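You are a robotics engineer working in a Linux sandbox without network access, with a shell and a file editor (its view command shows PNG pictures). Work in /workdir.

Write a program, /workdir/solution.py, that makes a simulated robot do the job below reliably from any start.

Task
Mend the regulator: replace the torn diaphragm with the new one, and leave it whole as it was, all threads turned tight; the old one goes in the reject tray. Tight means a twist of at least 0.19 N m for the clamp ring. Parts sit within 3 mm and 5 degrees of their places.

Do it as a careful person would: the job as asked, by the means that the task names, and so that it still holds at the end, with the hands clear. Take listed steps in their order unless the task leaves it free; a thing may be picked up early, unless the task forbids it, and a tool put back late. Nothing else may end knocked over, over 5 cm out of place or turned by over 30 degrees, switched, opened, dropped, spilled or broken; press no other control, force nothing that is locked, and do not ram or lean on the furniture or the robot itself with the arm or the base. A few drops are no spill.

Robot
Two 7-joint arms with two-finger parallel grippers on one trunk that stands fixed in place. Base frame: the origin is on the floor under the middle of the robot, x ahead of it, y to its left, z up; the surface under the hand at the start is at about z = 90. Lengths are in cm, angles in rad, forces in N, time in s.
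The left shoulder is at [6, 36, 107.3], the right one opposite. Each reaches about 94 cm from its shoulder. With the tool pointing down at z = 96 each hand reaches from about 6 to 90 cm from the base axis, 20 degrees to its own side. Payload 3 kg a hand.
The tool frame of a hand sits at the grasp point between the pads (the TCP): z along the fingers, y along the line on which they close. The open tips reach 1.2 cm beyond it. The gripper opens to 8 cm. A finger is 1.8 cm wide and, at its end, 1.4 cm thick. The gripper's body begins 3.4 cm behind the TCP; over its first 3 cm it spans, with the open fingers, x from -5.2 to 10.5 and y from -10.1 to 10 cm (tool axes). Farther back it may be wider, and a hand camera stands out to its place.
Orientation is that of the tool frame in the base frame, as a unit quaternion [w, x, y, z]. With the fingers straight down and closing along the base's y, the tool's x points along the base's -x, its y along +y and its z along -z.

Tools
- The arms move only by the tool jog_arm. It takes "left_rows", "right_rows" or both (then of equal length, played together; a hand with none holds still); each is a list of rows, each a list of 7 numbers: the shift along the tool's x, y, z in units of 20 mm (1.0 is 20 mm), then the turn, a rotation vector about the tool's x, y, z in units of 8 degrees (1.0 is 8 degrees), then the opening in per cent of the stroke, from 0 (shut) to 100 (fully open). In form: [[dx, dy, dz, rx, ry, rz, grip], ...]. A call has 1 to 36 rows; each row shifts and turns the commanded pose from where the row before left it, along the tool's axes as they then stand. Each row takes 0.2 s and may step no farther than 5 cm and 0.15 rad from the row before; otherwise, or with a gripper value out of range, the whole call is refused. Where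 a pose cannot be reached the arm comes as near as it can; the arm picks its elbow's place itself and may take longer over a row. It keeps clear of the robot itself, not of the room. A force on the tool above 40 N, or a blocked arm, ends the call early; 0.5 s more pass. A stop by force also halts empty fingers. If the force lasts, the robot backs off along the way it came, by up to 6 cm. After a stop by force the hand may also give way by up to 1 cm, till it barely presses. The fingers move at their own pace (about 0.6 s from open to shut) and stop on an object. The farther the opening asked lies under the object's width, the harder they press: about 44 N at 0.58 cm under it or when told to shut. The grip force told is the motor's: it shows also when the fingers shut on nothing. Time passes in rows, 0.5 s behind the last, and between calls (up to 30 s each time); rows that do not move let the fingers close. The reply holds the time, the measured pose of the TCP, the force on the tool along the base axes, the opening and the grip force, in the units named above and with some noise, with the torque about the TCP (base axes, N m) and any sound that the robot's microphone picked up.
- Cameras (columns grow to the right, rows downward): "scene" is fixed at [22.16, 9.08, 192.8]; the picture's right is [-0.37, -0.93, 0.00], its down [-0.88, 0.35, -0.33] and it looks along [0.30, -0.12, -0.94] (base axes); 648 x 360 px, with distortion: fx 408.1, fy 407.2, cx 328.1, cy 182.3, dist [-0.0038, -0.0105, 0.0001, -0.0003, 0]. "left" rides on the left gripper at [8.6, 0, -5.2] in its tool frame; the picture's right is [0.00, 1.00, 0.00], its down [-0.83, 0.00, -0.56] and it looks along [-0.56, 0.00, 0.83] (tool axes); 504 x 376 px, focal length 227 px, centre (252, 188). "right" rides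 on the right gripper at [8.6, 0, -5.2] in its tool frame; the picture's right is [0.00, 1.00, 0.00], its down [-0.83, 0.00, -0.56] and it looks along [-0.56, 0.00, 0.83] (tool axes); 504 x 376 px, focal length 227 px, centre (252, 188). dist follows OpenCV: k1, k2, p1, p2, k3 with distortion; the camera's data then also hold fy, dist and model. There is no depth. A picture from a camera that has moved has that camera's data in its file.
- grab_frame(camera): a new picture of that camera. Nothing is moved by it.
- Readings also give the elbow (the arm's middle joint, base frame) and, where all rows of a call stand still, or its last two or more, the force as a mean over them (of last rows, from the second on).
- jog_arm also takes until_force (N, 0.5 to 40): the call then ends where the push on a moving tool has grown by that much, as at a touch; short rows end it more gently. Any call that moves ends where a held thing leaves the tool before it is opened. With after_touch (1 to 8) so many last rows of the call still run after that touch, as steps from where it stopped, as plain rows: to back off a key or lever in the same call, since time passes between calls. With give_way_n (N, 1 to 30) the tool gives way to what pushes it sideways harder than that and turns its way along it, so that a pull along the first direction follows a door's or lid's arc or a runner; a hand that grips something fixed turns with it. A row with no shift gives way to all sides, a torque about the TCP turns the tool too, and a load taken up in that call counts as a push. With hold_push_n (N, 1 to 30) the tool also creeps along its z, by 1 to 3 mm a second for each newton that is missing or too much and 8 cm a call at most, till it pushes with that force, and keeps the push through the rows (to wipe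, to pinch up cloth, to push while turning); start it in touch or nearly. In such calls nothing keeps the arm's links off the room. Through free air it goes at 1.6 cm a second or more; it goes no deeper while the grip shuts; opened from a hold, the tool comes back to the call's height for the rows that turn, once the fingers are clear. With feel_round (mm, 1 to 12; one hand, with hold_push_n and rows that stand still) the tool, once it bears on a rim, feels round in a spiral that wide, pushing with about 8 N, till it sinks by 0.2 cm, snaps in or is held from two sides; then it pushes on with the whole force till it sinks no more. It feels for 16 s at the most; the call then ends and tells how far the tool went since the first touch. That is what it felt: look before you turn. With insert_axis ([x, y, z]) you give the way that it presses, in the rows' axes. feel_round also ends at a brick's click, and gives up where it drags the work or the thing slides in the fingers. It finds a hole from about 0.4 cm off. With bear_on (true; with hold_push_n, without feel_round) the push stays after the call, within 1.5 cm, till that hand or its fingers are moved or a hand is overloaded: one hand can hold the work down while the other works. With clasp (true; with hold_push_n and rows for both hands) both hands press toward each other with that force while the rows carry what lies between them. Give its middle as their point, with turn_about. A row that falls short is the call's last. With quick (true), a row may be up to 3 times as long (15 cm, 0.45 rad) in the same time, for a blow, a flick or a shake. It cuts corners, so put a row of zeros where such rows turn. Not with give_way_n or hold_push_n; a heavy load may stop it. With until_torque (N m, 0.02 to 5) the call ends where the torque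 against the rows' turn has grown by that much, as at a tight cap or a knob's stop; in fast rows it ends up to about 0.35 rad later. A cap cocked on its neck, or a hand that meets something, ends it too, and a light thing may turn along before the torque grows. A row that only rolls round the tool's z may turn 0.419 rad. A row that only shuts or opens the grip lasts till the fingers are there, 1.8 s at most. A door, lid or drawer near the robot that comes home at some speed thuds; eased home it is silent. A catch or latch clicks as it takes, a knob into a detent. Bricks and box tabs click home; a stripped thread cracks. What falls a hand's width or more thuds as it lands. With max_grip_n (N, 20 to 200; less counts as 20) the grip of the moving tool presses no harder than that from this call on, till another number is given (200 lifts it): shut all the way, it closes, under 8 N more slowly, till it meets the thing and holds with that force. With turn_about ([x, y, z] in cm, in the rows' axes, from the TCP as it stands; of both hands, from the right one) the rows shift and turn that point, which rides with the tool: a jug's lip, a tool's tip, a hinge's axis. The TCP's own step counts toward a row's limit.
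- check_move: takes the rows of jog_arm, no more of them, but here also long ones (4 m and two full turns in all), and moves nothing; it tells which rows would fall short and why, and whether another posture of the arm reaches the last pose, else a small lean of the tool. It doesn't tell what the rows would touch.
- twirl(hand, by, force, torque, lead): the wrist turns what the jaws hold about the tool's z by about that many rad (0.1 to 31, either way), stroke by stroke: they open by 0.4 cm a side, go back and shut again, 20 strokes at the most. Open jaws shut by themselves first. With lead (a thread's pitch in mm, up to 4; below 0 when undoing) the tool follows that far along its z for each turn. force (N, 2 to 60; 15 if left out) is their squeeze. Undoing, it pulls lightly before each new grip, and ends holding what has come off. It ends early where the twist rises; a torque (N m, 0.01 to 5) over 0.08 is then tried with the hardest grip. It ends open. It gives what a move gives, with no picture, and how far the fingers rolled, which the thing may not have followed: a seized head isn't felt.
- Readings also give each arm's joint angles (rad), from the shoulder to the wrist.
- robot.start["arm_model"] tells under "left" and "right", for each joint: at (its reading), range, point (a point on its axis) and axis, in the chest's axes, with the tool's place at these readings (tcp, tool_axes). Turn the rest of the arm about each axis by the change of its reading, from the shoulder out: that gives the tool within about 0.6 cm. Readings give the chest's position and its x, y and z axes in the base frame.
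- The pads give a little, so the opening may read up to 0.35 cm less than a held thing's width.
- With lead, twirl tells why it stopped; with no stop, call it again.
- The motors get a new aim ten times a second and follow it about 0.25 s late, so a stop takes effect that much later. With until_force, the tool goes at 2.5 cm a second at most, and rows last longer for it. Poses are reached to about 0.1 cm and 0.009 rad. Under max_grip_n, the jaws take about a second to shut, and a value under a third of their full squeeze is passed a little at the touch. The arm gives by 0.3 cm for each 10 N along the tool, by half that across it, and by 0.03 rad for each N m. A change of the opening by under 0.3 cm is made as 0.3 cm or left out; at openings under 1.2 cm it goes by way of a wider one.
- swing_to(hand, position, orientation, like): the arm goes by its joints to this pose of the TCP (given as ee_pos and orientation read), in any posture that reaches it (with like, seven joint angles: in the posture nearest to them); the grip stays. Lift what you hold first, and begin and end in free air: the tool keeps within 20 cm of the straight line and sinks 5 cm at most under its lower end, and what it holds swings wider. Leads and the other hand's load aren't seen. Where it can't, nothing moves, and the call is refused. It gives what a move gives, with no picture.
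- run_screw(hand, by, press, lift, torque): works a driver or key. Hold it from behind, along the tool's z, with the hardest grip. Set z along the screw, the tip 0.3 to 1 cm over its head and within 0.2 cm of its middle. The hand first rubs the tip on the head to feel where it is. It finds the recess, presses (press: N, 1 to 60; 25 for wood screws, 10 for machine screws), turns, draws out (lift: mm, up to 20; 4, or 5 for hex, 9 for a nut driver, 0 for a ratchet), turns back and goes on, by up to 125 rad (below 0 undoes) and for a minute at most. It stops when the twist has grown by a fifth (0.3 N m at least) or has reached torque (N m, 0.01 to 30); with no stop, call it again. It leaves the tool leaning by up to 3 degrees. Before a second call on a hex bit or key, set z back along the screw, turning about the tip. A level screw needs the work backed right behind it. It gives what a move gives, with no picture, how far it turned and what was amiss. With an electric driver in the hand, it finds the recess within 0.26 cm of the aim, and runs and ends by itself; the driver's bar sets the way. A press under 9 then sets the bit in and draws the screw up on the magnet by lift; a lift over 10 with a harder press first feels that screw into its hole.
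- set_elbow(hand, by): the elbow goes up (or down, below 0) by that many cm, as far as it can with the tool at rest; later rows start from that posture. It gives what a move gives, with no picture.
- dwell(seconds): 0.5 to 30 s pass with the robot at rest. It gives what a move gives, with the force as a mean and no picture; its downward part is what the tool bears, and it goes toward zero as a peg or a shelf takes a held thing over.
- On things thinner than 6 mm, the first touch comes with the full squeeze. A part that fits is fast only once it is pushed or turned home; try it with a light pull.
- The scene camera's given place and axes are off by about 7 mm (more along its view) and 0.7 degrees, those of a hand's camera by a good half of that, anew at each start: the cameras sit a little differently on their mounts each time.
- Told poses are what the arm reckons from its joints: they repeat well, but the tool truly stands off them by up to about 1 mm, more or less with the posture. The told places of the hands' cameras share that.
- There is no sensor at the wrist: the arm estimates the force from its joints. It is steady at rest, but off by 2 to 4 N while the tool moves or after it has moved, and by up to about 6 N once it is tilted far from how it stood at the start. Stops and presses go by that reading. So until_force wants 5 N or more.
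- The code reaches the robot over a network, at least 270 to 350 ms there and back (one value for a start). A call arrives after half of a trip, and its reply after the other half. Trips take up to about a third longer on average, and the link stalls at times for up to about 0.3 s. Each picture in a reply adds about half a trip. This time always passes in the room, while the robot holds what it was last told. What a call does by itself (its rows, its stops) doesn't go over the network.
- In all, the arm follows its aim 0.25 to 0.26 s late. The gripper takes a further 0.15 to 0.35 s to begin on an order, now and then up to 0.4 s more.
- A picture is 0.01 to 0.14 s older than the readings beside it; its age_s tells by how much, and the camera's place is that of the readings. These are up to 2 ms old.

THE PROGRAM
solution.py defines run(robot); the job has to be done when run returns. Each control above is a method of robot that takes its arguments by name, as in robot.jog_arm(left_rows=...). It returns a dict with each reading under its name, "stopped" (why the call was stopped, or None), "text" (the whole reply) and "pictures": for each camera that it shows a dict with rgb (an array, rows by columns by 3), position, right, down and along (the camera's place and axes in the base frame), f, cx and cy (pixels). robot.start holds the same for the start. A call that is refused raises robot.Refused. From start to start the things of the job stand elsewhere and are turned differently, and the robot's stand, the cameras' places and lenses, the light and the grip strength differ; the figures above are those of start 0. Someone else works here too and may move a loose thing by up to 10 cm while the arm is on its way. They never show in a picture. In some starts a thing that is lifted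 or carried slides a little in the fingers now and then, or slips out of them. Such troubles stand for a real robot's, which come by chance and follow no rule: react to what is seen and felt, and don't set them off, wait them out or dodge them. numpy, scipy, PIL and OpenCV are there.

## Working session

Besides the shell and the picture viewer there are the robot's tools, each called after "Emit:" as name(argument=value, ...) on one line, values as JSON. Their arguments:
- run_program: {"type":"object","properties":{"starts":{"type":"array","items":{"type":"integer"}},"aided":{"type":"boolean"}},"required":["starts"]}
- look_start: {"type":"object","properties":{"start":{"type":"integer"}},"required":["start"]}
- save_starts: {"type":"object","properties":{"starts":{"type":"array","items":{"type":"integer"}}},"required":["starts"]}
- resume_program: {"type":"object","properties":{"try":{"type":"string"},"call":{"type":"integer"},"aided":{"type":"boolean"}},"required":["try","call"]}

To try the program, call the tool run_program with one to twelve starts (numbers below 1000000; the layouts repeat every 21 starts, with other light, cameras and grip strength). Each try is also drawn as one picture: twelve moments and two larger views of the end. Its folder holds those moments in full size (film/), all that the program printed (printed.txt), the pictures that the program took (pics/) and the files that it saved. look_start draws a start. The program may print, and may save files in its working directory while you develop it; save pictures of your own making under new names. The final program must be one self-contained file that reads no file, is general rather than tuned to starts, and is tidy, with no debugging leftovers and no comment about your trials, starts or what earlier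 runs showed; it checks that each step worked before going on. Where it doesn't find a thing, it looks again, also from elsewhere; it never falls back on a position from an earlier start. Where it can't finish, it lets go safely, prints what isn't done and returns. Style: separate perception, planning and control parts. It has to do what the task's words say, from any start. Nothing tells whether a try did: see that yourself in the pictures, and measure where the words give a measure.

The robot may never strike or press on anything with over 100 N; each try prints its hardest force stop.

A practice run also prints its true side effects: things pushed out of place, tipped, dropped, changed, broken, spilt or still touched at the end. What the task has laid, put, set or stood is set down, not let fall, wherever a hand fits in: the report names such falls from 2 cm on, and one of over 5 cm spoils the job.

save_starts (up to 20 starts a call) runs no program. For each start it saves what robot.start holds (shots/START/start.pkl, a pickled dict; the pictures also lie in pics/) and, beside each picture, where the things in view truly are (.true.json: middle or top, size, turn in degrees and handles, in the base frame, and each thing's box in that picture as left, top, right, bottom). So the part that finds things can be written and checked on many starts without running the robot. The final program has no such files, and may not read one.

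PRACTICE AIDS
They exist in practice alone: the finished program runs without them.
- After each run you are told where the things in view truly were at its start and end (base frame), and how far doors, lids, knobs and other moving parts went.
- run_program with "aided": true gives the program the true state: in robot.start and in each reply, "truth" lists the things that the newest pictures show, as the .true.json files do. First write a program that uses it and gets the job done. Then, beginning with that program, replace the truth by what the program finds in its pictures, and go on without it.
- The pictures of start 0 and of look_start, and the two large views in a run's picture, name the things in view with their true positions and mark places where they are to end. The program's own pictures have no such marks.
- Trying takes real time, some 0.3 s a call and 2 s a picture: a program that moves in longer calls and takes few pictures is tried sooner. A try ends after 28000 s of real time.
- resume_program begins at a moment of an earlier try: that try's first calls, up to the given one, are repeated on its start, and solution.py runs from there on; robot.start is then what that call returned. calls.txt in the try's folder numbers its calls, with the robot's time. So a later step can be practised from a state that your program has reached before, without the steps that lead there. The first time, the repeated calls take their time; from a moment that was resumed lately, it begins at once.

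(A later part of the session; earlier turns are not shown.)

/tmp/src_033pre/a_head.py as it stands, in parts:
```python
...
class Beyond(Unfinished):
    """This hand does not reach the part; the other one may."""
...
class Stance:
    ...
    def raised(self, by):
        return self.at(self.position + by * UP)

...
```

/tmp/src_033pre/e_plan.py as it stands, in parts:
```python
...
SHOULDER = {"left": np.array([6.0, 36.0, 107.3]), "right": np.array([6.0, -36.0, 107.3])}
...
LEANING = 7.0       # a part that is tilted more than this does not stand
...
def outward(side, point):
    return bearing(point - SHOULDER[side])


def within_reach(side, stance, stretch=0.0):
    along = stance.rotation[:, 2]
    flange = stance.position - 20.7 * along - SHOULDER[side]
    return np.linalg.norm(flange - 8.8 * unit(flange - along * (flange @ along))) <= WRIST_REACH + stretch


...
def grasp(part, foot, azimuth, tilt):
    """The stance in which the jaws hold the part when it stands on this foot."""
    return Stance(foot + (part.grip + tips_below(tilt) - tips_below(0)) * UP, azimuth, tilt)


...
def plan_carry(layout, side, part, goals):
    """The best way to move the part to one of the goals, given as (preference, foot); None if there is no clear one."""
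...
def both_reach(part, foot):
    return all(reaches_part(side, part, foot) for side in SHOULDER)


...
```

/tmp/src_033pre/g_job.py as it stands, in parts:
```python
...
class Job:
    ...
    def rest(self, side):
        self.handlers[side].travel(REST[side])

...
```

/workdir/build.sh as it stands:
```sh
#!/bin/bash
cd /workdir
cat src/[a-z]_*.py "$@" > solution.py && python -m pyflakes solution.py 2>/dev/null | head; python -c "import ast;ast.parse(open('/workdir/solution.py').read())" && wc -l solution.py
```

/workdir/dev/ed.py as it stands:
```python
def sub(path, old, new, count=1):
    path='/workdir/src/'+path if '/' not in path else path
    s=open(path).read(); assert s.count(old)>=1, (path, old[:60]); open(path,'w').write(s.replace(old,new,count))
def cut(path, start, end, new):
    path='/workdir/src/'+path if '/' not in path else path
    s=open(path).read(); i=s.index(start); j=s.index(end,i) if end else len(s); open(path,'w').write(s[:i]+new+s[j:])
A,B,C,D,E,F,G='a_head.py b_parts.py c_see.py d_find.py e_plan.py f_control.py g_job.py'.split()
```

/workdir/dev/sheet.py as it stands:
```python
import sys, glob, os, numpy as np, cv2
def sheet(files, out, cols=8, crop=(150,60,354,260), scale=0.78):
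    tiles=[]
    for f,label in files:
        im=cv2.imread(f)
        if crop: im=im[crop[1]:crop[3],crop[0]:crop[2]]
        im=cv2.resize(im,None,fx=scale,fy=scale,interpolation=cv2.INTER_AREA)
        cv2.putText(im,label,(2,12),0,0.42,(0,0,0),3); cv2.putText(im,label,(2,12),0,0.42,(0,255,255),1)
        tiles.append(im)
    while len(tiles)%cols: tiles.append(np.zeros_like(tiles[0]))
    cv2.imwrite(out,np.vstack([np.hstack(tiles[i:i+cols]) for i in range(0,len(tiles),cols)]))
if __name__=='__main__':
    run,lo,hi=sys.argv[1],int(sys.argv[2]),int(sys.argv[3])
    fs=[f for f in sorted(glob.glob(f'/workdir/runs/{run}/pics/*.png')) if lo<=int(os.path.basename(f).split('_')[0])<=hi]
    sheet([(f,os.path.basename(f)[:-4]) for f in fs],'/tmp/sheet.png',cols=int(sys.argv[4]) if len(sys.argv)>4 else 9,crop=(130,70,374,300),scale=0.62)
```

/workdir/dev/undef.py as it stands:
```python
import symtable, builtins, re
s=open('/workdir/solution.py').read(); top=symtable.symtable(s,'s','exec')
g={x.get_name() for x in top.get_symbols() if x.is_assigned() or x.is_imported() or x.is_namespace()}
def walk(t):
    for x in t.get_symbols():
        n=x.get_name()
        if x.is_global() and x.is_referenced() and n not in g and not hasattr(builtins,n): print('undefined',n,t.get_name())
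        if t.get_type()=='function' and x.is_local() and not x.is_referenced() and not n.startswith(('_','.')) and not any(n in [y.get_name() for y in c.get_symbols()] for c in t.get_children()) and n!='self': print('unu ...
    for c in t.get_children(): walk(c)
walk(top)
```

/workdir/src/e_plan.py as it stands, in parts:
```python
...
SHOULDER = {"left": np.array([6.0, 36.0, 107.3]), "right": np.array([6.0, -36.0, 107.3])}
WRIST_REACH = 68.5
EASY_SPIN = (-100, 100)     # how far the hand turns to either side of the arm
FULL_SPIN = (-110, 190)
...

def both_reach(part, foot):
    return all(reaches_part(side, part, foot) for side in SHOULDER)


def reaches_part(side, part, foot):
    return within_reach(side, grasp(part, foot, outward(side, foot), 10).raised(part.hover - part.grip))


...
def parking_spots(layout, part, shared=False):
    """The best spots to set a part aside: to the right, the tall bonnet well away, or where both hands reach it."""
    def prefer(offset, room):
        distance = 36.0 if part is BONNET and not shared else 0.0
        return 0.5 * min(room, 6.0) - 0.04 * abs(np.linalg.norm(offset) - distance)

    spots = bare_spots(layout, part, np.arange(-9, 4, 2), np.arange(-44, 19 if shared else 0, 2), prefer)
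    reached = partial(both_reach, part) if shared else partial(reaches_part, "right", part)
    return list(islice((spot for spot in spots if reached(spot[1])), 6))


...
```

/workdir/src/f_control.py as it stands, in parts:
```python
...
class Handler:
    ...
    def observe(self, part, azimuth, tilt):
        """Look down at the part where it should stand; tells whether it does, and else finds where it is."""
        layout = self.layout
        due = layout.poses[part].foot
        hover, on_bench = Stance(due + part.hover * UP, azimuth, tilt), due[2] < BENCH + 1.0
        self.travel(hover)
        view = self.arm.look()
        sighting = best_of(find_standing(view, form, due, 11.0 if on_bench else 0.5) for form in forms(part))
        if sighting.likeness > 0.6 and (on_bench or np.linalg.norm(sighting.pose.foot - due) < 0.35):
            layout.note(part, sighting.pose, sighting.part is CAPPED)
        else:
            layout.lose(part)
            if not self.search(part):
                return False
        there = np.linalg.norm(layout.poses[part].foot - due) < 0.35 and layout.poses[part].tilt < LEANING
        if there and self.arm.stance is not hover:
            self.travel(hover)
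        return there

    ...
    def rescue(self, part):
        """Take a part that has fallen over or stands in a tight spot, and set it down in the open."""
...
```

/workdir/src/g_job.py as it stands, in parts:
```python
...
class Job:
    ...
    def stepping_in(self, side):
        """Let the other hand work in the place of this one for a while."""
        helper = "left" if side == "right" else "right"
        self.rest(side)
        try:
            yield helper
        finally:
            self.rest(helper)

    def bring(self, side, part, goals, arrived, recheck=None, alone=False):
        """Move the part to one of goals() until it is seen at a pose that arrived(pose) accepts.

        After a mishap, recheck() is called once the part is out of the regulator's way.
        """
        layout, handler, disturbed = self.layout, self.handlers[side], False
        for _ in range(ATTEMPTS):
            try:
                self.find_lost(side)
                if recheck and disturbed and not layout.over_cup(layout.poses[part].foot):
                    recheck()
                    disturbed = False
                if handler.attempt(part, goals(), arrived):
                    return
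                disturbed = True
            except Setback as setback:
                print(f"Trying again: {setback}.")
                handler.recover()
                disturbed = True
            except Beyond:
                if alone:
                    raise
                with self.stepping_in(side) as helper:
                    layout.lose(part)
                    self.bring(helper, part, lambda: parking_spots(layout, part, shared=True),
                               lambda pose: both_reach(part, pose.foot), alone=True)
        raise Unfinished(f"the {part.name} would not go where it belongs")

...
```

View /tmp/sheet.png

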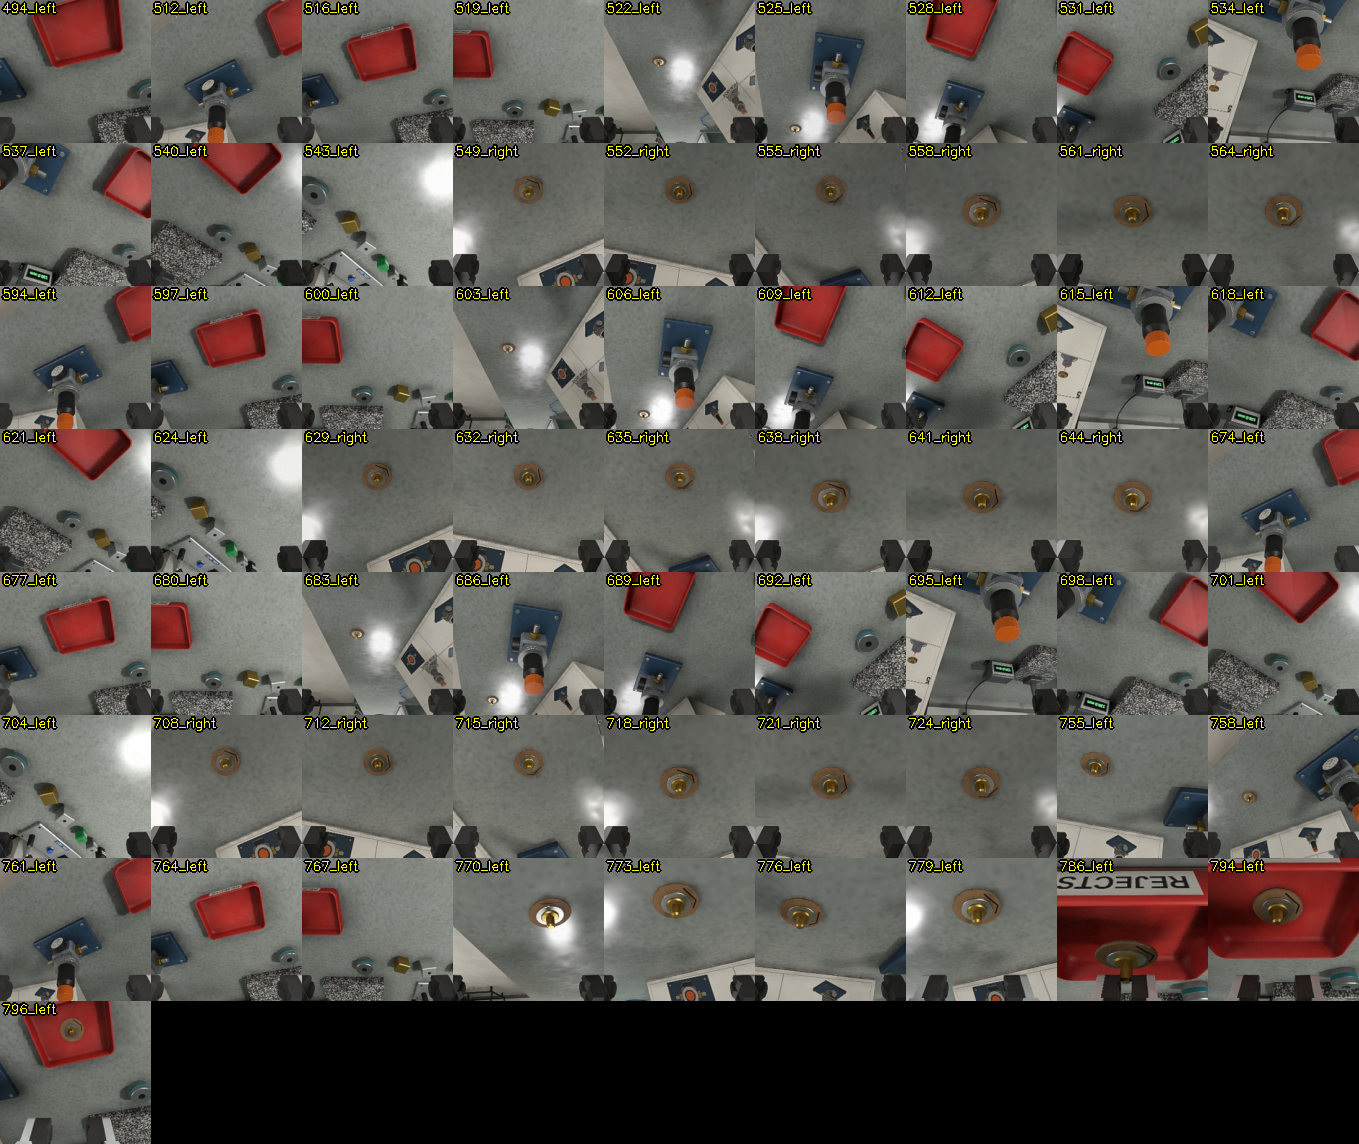

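```bash
cd /workdir/dev; python - <<'E'
from sheet import *
import json
rows=[]
for s in (90,91,92,93,94,95,96,97,98,99):
    fs=sorted(glob.glob(f'/workdir/runs/040_start{s}/pics/*_right.png'))
    fs=[f for f in fs if int(os.path.basename(f)[:3])<400]
    rows+=[(fs[i],f'{s} '+os.path.basename(fs[i])[:3]) for i in (-10,-7,-4,-1)]
sheet(rows,'/tmp/sheet.png',cols=8,crop=(170,100,334,280),scale=1.0)
for s in (100,102):
    fs=sorted(glob.glob(f'/workdir/runs/040_start{s}/pics/*.png'))
    fs=[f for f in fs if int(os.path.basename(f)[:3])>215]
    sheet([(f,os.path.basename(f)[:-4]) for f in fs],f'/tmp/sheet{s}.png',cols=9,crop=(130,70,374,300),scale=0.6)
E
```

```text
(no output)
```

View /tmp/sheet.png

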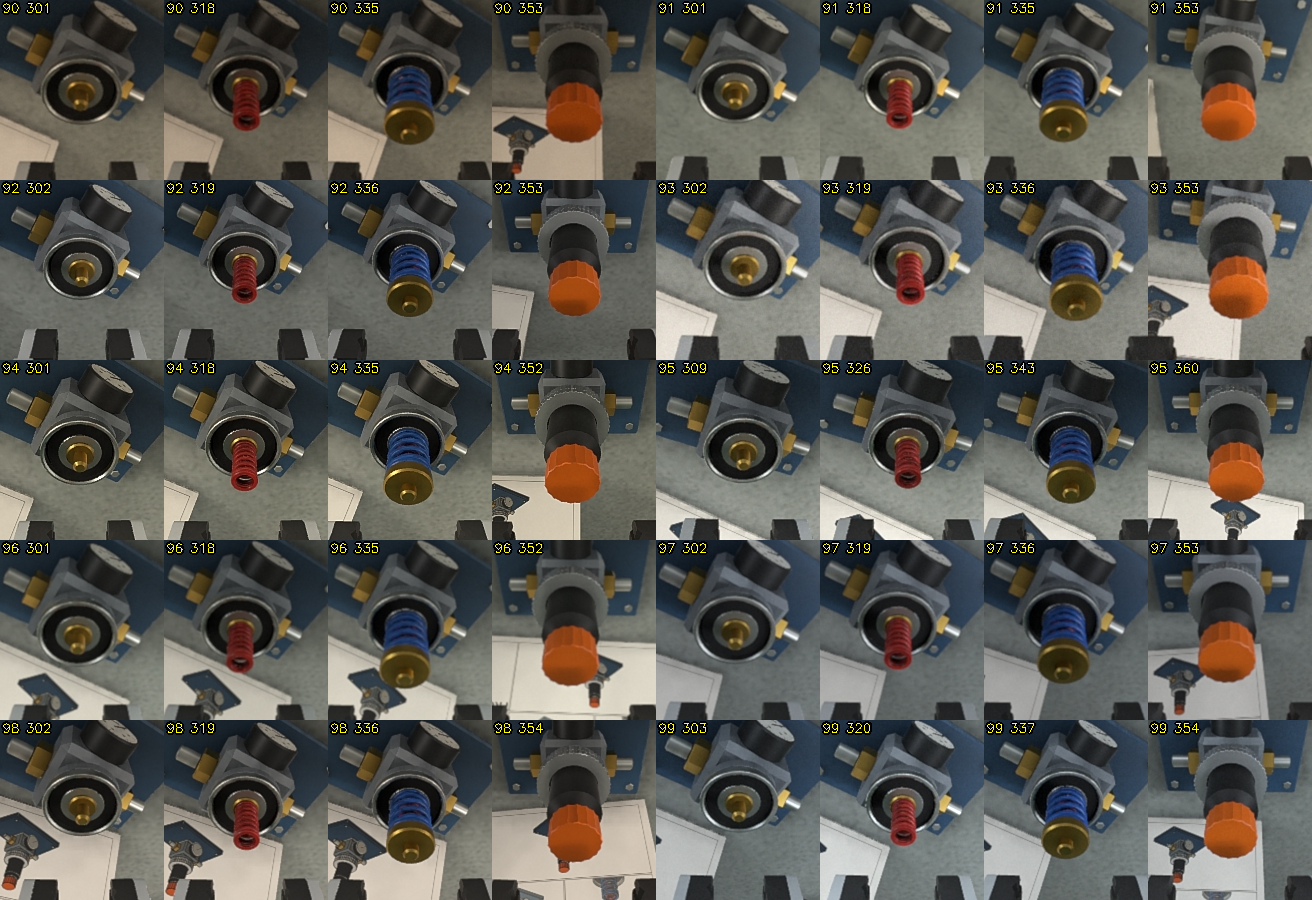

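View /tmp/sheet100.png

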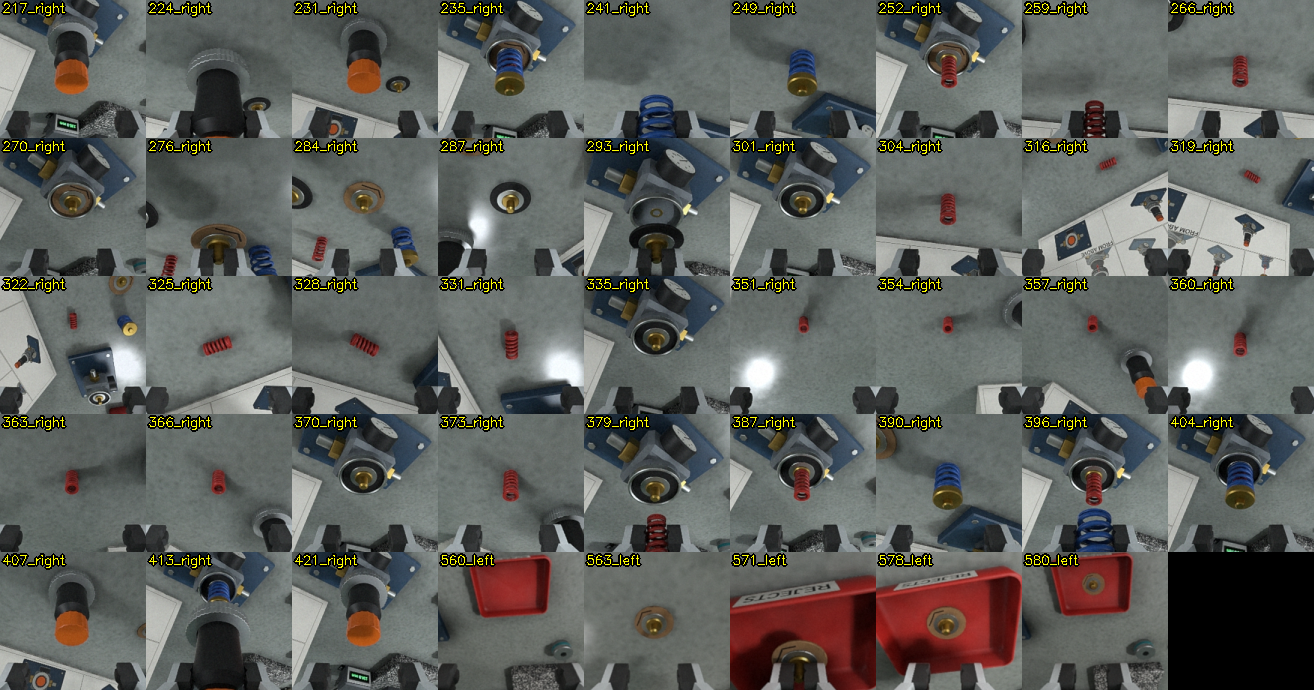

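View /tmp/sheet102.png

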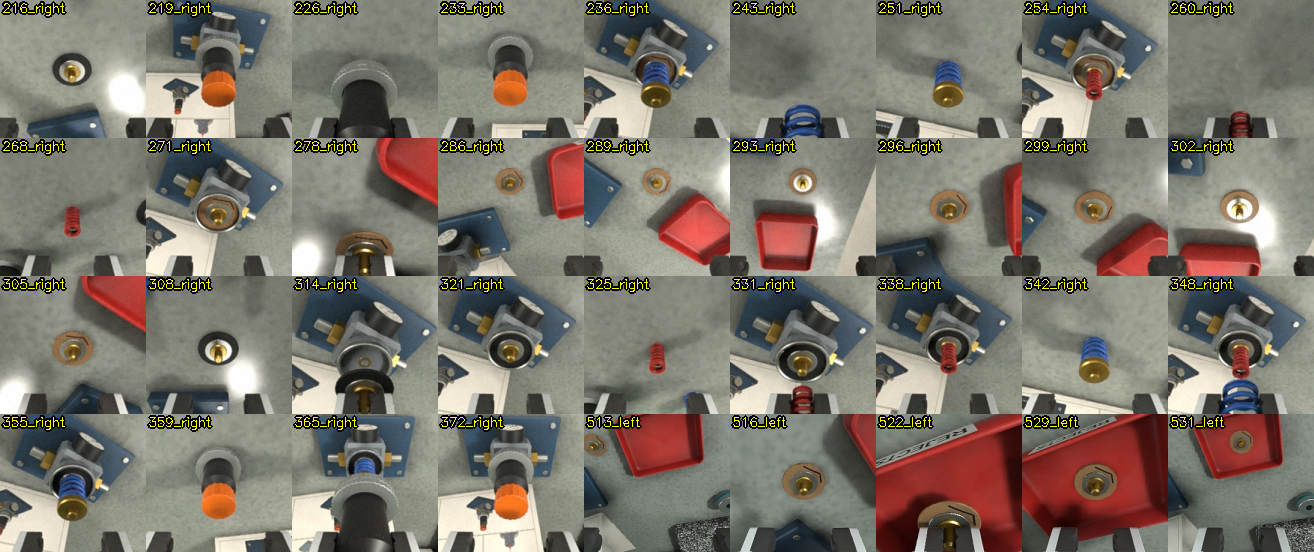

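```bash
cd /workdir; ./build.sh dev/harness.py; cat dev/tr.sh
```

```text
1807 solution.py
#!/bin/bash
# tr.sh RUN_startS from_pattern nlines
sed "s/  */ /g" /workdir/runs/$1/trace.txt | sed -n "/${2:-INJECT}/,\$p" | grep -v " route ->\| look [0-9]\|can_reach -> True\|observe -> True\| shut \|search -> True\|find_lying -> None\|note  spring plate P.* None" | sed 's/  */ /g; s/stopped in row [0-9]* (\(left\|right\) hand): //; s/\[ /[/g; s/ \]/]/g; s/ spring//g; s/ diaphragm//g' | cut -c1-${4:-170} | head -${3:-40}
```

Emit:
run_program(starts=[92], aided=true)

```text
start 92: the program ran to its end; ended at 1133 s after 579 calls; force stops 0; side effects: none; picture: runs/041_start92/film.png
truly, at the start (base frame, cm): new diaphragm middle [64.7, -21.0, 90.9], turned 91.0 degrees; regulator bonnet middle [70.0, -3.0, 102.0], turned -90.0 degrees; clamp ring middle [70.0, -3.0, 98.4], turned -90.0 degrees; reject tray top [63.0, 22.0, 90.4], turned -90.0 degrees; reject tray middle [63.0, 22.0, 91.5], turned -90.0 degrees; leaflet middle [87.5, -31.3, 103.3], turned -103.0 degrees
truly, at the end (base frame, cm): regulator bonnet middle [70.1, -3.0, 102.0], turned -89.0 degrees; clamp ring middle [70.0, -3.0, 98.4], turned -44.0 degrees; torn diaphragm middle [62.9, 21.9, 91.3], turned -156.0 degrees; reject tray top [63.0, 22.0, 90.4], turned -90.0 degrees; reject tray middle [63.0, 22.0, 91.5], turned -90.0 degrees
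truly, parts that move: nitrogen bottle valve wheel turns from 0 (shut) to 180 (open) degrees: 0 at the start, 0 to 0 on the way, 0 at the end; first cupboard right door turns from 0 (shut) to 100 (open) degrees: 0 at the start, 0 to 0 on the way, 0 at the end; height gauge slider slides from 0 (shut) to 129 (open) mm: 0 at the start, 0 to 0 on the way, 0 at the end; coil tester armature slides from 0 (shut) to 10 (open) mm: -0 at the start, -0 to -0 on the way, -0 at the end; coil tester selector turns from 0 (shut) to 120 (open) degrees: -0 at the start, -0 to -0 on the way, -0 at the end
Trying again: the jaws missed the torn diaphragm.
The regulator is mended.
```

```bash
cd /workdir; cp /tmp/solution_040.py solution.py; grep -n "plan_carry" runs/041_start92/trace.txt | cut -c1-140 | head -14; sed "s/  */ /g" runs/041_start92/trace.txt | sed -n '/bring left/,$p' | grep -v " route ->\| look [0-9]" | cut -c1-190 | head -70
```

```text
81: 363.5   plan_carry -> Carry(r6.8 t0 0->0 [ 67.03 -39.03  90.  ])
100: 400.1   plan_carry -> Carry(r5.7 t0 30->-10 [ 73.03 -25.03  90.  ])
122: 434.7   plan_carry -> Carry(r5.3 t0 30->30 [ 61.03 -15.03  90.  ])
141: 466.1   plan_carry -> Carry(r-3.3 t0 30->-60 [ 61.03 -31.03  90.  ])
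160: 497.4   plan_carry -> Carry(r3.8 t0 -10->30 [70.03 -3.03 97.6 ])
179: 527.8   plan_carry -> Carry(r3.9 t0 30->30 [70.   -2.99 98.25])
198: 558.6   plan_carry -> Carry(r3.8 t0 -10->30 [70.   -2.99 98.  ])
220: 593.2   plan_carry -> Carry(r3.8 t0 0->0 [70.03 -3.03 97.8 ])
246: 901.5   plan_carry -> None
353:1013.8   plan_carry -> None
441:1088.5   plan_carry -> Carry(r2.0 t20 -50->0 [62.97 21.94 90.4 ])
 901.5 bring left torn diaphragm 
 901.5 plan_carry -> None
 901.5 rescue torn diaphragm
 901.5 plan_rescues Resc(r0.1 S([ 60.93 -30.74 91.98] az105 t-35) w0.8 put-34)
 901.5 can_reach -> False
 901.5 plan_rescues Resc(r0.0 S([ 60.87 -30.76 91.98] az120 t-35) w0.8 put-34)
 901.5 can_reach -> False
 901.5 plan_rescues Resc(r-0.0 S([ 60.83 -30.8 91.98] az135 t-35) w0.8 put-34)
 901.5 can_reach -> False
 901.5 plan_rescues Resc(r-0.1 S([ 60.99 -30.68 91.93] az90 t-45) w0.8 put-46)
 901.5 can_reach -> True
 910.2 take torn diaphragm P([ 60.99 -30.96 90. ] t0 b0) S([ 60.99 -30.68 91.93] az90 t-45) [0.76 0.76] [S([ 60.99 -30.68 92.73] az90 t-45) S([ 60.99 -27.14 95.47] az90 t-45)]
 917.2 !! take Setback the jaws missed the torn diaphragm
 917.2 !! rescue Setback the jaws missed the torn diaphragm
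 917.2 recover 
 922.0 search torn diaphragm
 923.8 can_reach -> False
 923.8 can_reach -> False
 923.8 can_reach -> False
 923.8 find_lying -> None
 923.8 can_reach -> False
 923.8 can_reach -> True
 931.7 can_reach -> True
 935.5 can_reach -> True
 939.4 find_lying -> None
 939.4 can_reach -> True
 945.4 can_reach -> True
 949.3 can_reach -> True
 953.2 can_reach -> True
 957.0 find_lying -> None
 957.0 can_reach -> True
 962.8 can_reach -> True
 966.8 can_reach -> True
 970.6 can_reach -> True
 974.4 find_lying -> Sight(torn diaphragm P([ 70.85 -2.07 103.94] t84 b-130) L0.05)
 974.4 search -> False
 979.2 search torn diaphragm
 980.6 can_reach -> True
 985.1 can_reach -> True
 989.5 can_reach -> True
 993.8 find_lying -> Sight(torn diaphragm P([ 60.47 -31.02 89.98] t3 b-170) L0.91 true [60.5, -31.0] z90.0 t0)
 993.8 can_reach -> True
 999.9 can_reach -> True
1004.3 can_reach -> True
1008.8 find_lying -> Sight(torn diaphragm P([ 60.45 -31.01 89.99] t2 b-160) L0.92 true [60.5, -31.0] z90.0 t0)
1008.8 note torn diaphragm P([ 60.45 -31.01 90. ] t0 b0) False
1008.8 search -> True
1013.8 plan_carry -> None
1013.8 rescue torn diaphragm
1013.8 plan_rescues Resc(r0.0 S([ 60.33 -30.82 91.98] az120 t-35) w0.8 put-36)
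1013.8 can_reach -> False
1013.8 plan_rescues Resc(r-0.0 S([ 60.29 -30.85 91.98] az135 t-35) w0.8 put-34)
1013.8 can_reach -> False
1013.8 plan_rescues Resc(r-0.2 S([ 60.31 -30.77 91.93] az120 t-45) w0.8 put-46)
1013.8 can_reach -> False
1013.8 plan_rescues Resc(r-0.2 S([ 60.25 -30.81 91.93] az135 t-45) w0.8 put-46)
1013.8 can_reach -> False
1013.8 plan_rescues Resc(r-0.5 S([ 60.58 -31.25 91.98] az120 t-35) w0.8 put-36)
1013.8 can_reach -> False
1013.8 plan_rescues Resc(r-0.5 S([ 60.08 -30.38 91.98] az120 t-35) w0.8 put-36)
1013.8 can_reach -> False
1013.8 plan_rescues Resc(r-0.5 S([ 60.64 -31.21 91.98] az135 t-35) w0.8 put-34)
1013.8 can_reach -> False
1013.8 plan_rescues Resc(r-0.5 S([ 59.93 -30.5 91.98] az135 t-35) w0.8 put-34)
1013.8 can_reach -> False
1013.8 plan_rescues Resc(r-0.7 S([ 60.56 -31.2 91.93] az120 t-45) w0.8 put-46)
1013.8 can_reach -> False
1013.8 plan_rescues Resc(r-0.7 S([ 60.06 -30.34 91.93] az120 t-45) w0.8 put-46)
1013.8 can_reach -> False
1013.8 plan_rescues Resc(r-0.7 S([ 60.6 -31.17 91.93] az135 t-45) w0.8 put-46)
```

```bash
cd /workdir/dev; cat > e38.py <<'E'
from ed import *
sub(F, '''        layout = self.layout
        plan = plan_carry(layout, self.arm.side, part, goals)
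        if plan is None:
            if layout.poses[part].tilt < LEANING and arrived(layout.poses[part]):
                return True
            self.rescue(part)
''', '''        layout, side, pose = self.layout, self.arm.side, self.layout.poses[part]
        plan = plan_carry(layout, side, part, goals)
        if plan is None:
            if pose.tilt < LEANING and arrived(pose):
                return True
            if pose.tilt < LEANING and reaching_hands(part, pose.foot) == {OTHER[side]}:
                raise Beyond(f"the {part.name} is out of reach")
            self.rescue(part)
''')
sub(E, '''def both_reach(part, foot):
    return all(reaches_part(side, part, foot) for side in SHOULDER)


def reaches_part(side, part, foot):
    return within_reach(side, grasp(part, foot, outward(side, foot), 10).raised(part.hover - part.grip))
''', '''def reaching_hands(part, foot):
    """The hands that can look at the standing part from above and take it."""
    return {side for side in SHOULDER
            if within_reach(side, grasp(part, foot, outward(side, foot), 10).raised(part.hover - part.grip))}
''')
sub(E, '''    reached = partial(both_reach, part) if shared else partial(reaches_part, "right", part)
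    return list(islice((spot for spot in spots if reached(spot[1])), 6))
''', '''    hands = BOTH if shared else {"right"}
    return list(islice((spot for spot in spots if hands <= reaching_hands(part, spot[1])), 6))
''')
sub(E, '''WRIST_REACH = 68.5
''', '''BOTH, OTHER = {"left", "right"}, {"left": "right", "right": "left"}
WRIST_REACH = 68.5
''')
sub(G, '''lambda pose: both_reach(part, pose.foot), alone=True)''', '''lambda pose: reaching_hands(part, pose.foot) == BOTH, alone=True)''')
sub(G, '''        helper = "left" if side == "right" else "right"
        self.rest(side)
        try:
            yield helper
        finally:
            self.rest(helper)
''', '''        self.rest(side)
        try:
            yield OTHER[side]
        finally:
            self.rest(OTHER[side])
''')
E
python e38.py; cd ..; grep -n "both_reach\|reaches_part" src/* dev/harness.py dev/inject.py; ./build.sh dev/harness.py; python dev/undef.py | grep -v unused; awk 'length>120' src/*
```

```text
1807 solution.py
```

Emit:
run_program(starts=[92,71,50], aided=true)

```text
start 92: the program ran to its end; ended at 1019 s after 496 calls; force stops 0; side effects: none; picture: runs/042_start92/film.png
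truly, at the start (base frame, cm): new diaphragm middle [64.7, -21.0, 90.9], turned 91.0 degrees; regulator bonnet middle [70.0, -3.0, 102.0], turned -90.0 degrees; clamp ring middle [70.0, -3.0, 98.4], turned -90.0 degrees; reject tray top [63.0, 22.0, 90.4], turned -90.0 degrees; reject tray middle [63.0, 22.0, 91.5], turned -90.0 degrees; leaflet middle [87.5, -31.3, 103.3], turned -103.0 degrees
truly, at the end (base frame, cm): regulator bonnet middle [70.0, -2.9, 102.0], turned -90.0 degrees; clamp ring middle [70.0, -3.0, 98.4], turned 17.0 degrees; torn diaphragm middle [63.0, 21.9, 91.3], turned 160.0 degrees; reject tray top [63.0, 22.0, 90.4], turned -90.0 degrees; reject tray middle [63.0, 22.0, 91.5], turned -90.0 degrees
truly, parts that move: nitrogen bottle valve wheel turns from 0 (shut) to 180 (open) degrees: 0 at the start, 0 to 0 on the way, 0 at the end; first cupboard right door turns from 0 (shut) to 100 (open) degrees: 0 at the start, 0 to 0 on the way, 0 at the end; height gauge slider slides from 0 (shut) to 129 (open) mm: 0 at the start, 0 to 0 on the way, 0 at the end
The regulator is mended.

start 71: the program ran to its end; ended at 933 s after 460 calls; force stops 0; side effects: none; picture: runs/042_start71/film.png
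truly, at the start (base frame, cm): new diaphragm middle [64.7, -21.0, 90.9], turned 91.0 degrees; regulator bonnet middle [70.0, -3.0, 102.0], turned -90.0 degrees; clamp ring middle [70.0, -3.0, 98.4], turned -90.0 degrees; reject tray top [63.0, 22.0, 90.4], turned -90.0 degrees; reject tray middle [63.0, 22.0, 91.5], turned -90.0 degrees
truly, at the end (base frame, cm): regulator bonnet middle [70.0, -3.0, 102.0], turned -90.0 degrees; clamp ring middle [70.0, -3.0, 98.4], turned -51.0 degrees; torn diaphragm middle [62.9, 22.1, 91.3], turned -128.0 degrees; reject tray top [63.0, 22.0, 90.4], turned -90.0 degrees; reject tray middle [63.0, 22.0, 91.5], turned -90.0 degrees
truly, parts that move: nitrogen bottle valve wheel turns from 0 (shut) to 180 (open) degrees: 0 at the start, 0 to 0 on the way, 0 at the end; first cupboard right door turns from 0 (shut) to 100 (open) degrees: 0 at the start, 0 to 0 on the way, 0 at the end; height gauge slider slides from 0 (shut) to 129 (open) mm: 0 at the start, 0 to 0 on the way, 0 at the end; first cupboard left door turns from 0 (shut) to 100 (open) degrees: 0 at the start, 0 to 0 on the way, 0 at the end
The regulator is mended.

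start 50: the program ran to its end; ended at 953 s after 460 calls; force stops 0; side effects: none; picture: runs/042_start50/film.png
truly, at the start (base frame, cm): new diaphragm middle [64.7, -21.0, 90.9], turned 91.0 degrees; regulator bonnet middle [70.0, -3.0, 102.0], turned -90.0 degrees; clamp ring middle [70.0, -3.0, 98.4], turned -90.0 degrees; reject tray top [63.0, 22.0, 90.4], turned -90.0 degrees
truly, at the end (base frame, cm): regulator bonnet middle [70.0, -3.0, 102.0], turned -90.0 degrees; clamp ring middle [70.0, -3.0, 98.4], turned -48.0 degrees; torn diaphragm middle [62.9, 21.9, 91.3], turned -128.0 degrees; reject tray top [63.0, 22.0, 90.4], turned -90.0 degrees; reject tray middle [63.0, 22.0, 91.5], turned -90.0 degrees
truly, parts that move: first cupboard right door turns from 0 (shut) to 100 (open) degrees: 0 at the start, 0 to 0 on the way, 0 at the end; height gauge slider slides from 0 (shut) to 129 (open) mm: 0 at the start, 0 to 0 on the way, 0 at the end; first cupboard left door turns from 0 (shut) to 100 (open) degrees: 0 at the start, 0 to 0 on the way, 0 at the end
The regulator is mended.
```

```bash
cd /workdir; sed "s/  */ /g" runs/042_start92/trace.txt | sed -n '/bring left/,$p' | grep "bring\|plan_carry\|!!" | cut -c1-150; for s in 92 71 50; do awk '{printf "%s:%s ", $1, $5} END {print ""}' runs/042_start$s/twist.txt | tr ' ' '\n' | tail -14 | tr '\n' ' '; echo; done; ./build.sh; cp solution.py /tmp/solution_043.py; grep -n "pickle\|truth\|open('" solution.py
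```

```text
 904.9 bring left torn diaphragm 
 904.9 plan_carry -> None
 909.6 bring right torn diaphragm 
 939.6 plan_carry -> Carry(r5.9 t0 10->20 [ 61.03 -17.03 90. ])
 974.9 plan_carry -> Carry(r3.6 t0 20->-10 [63.08 21.88 90.4 ])
228:0.13 210:0.24 192:0.17 175:0.17 158:0.16 140:0.33 122:0.20 105:0.32 88:0.31 70:0.31 52:0.59 35:0.78 18:0.91  
210:0.35 192:0.50 175:0.41 158:0.40 140:0.43 122:0.44 105:0.35 88:0.57 70:0.46 52:0.69 35:1.04 18:0.71 0:0.85  
210:0.49 192:0.22 175:0.27 158:0.33 140:0.50 122:0.34 105:0.34 88:0.53 70:0.45 52:0.49 35:0.81 18:0.90 0:1.12  
1738 solution.py
```

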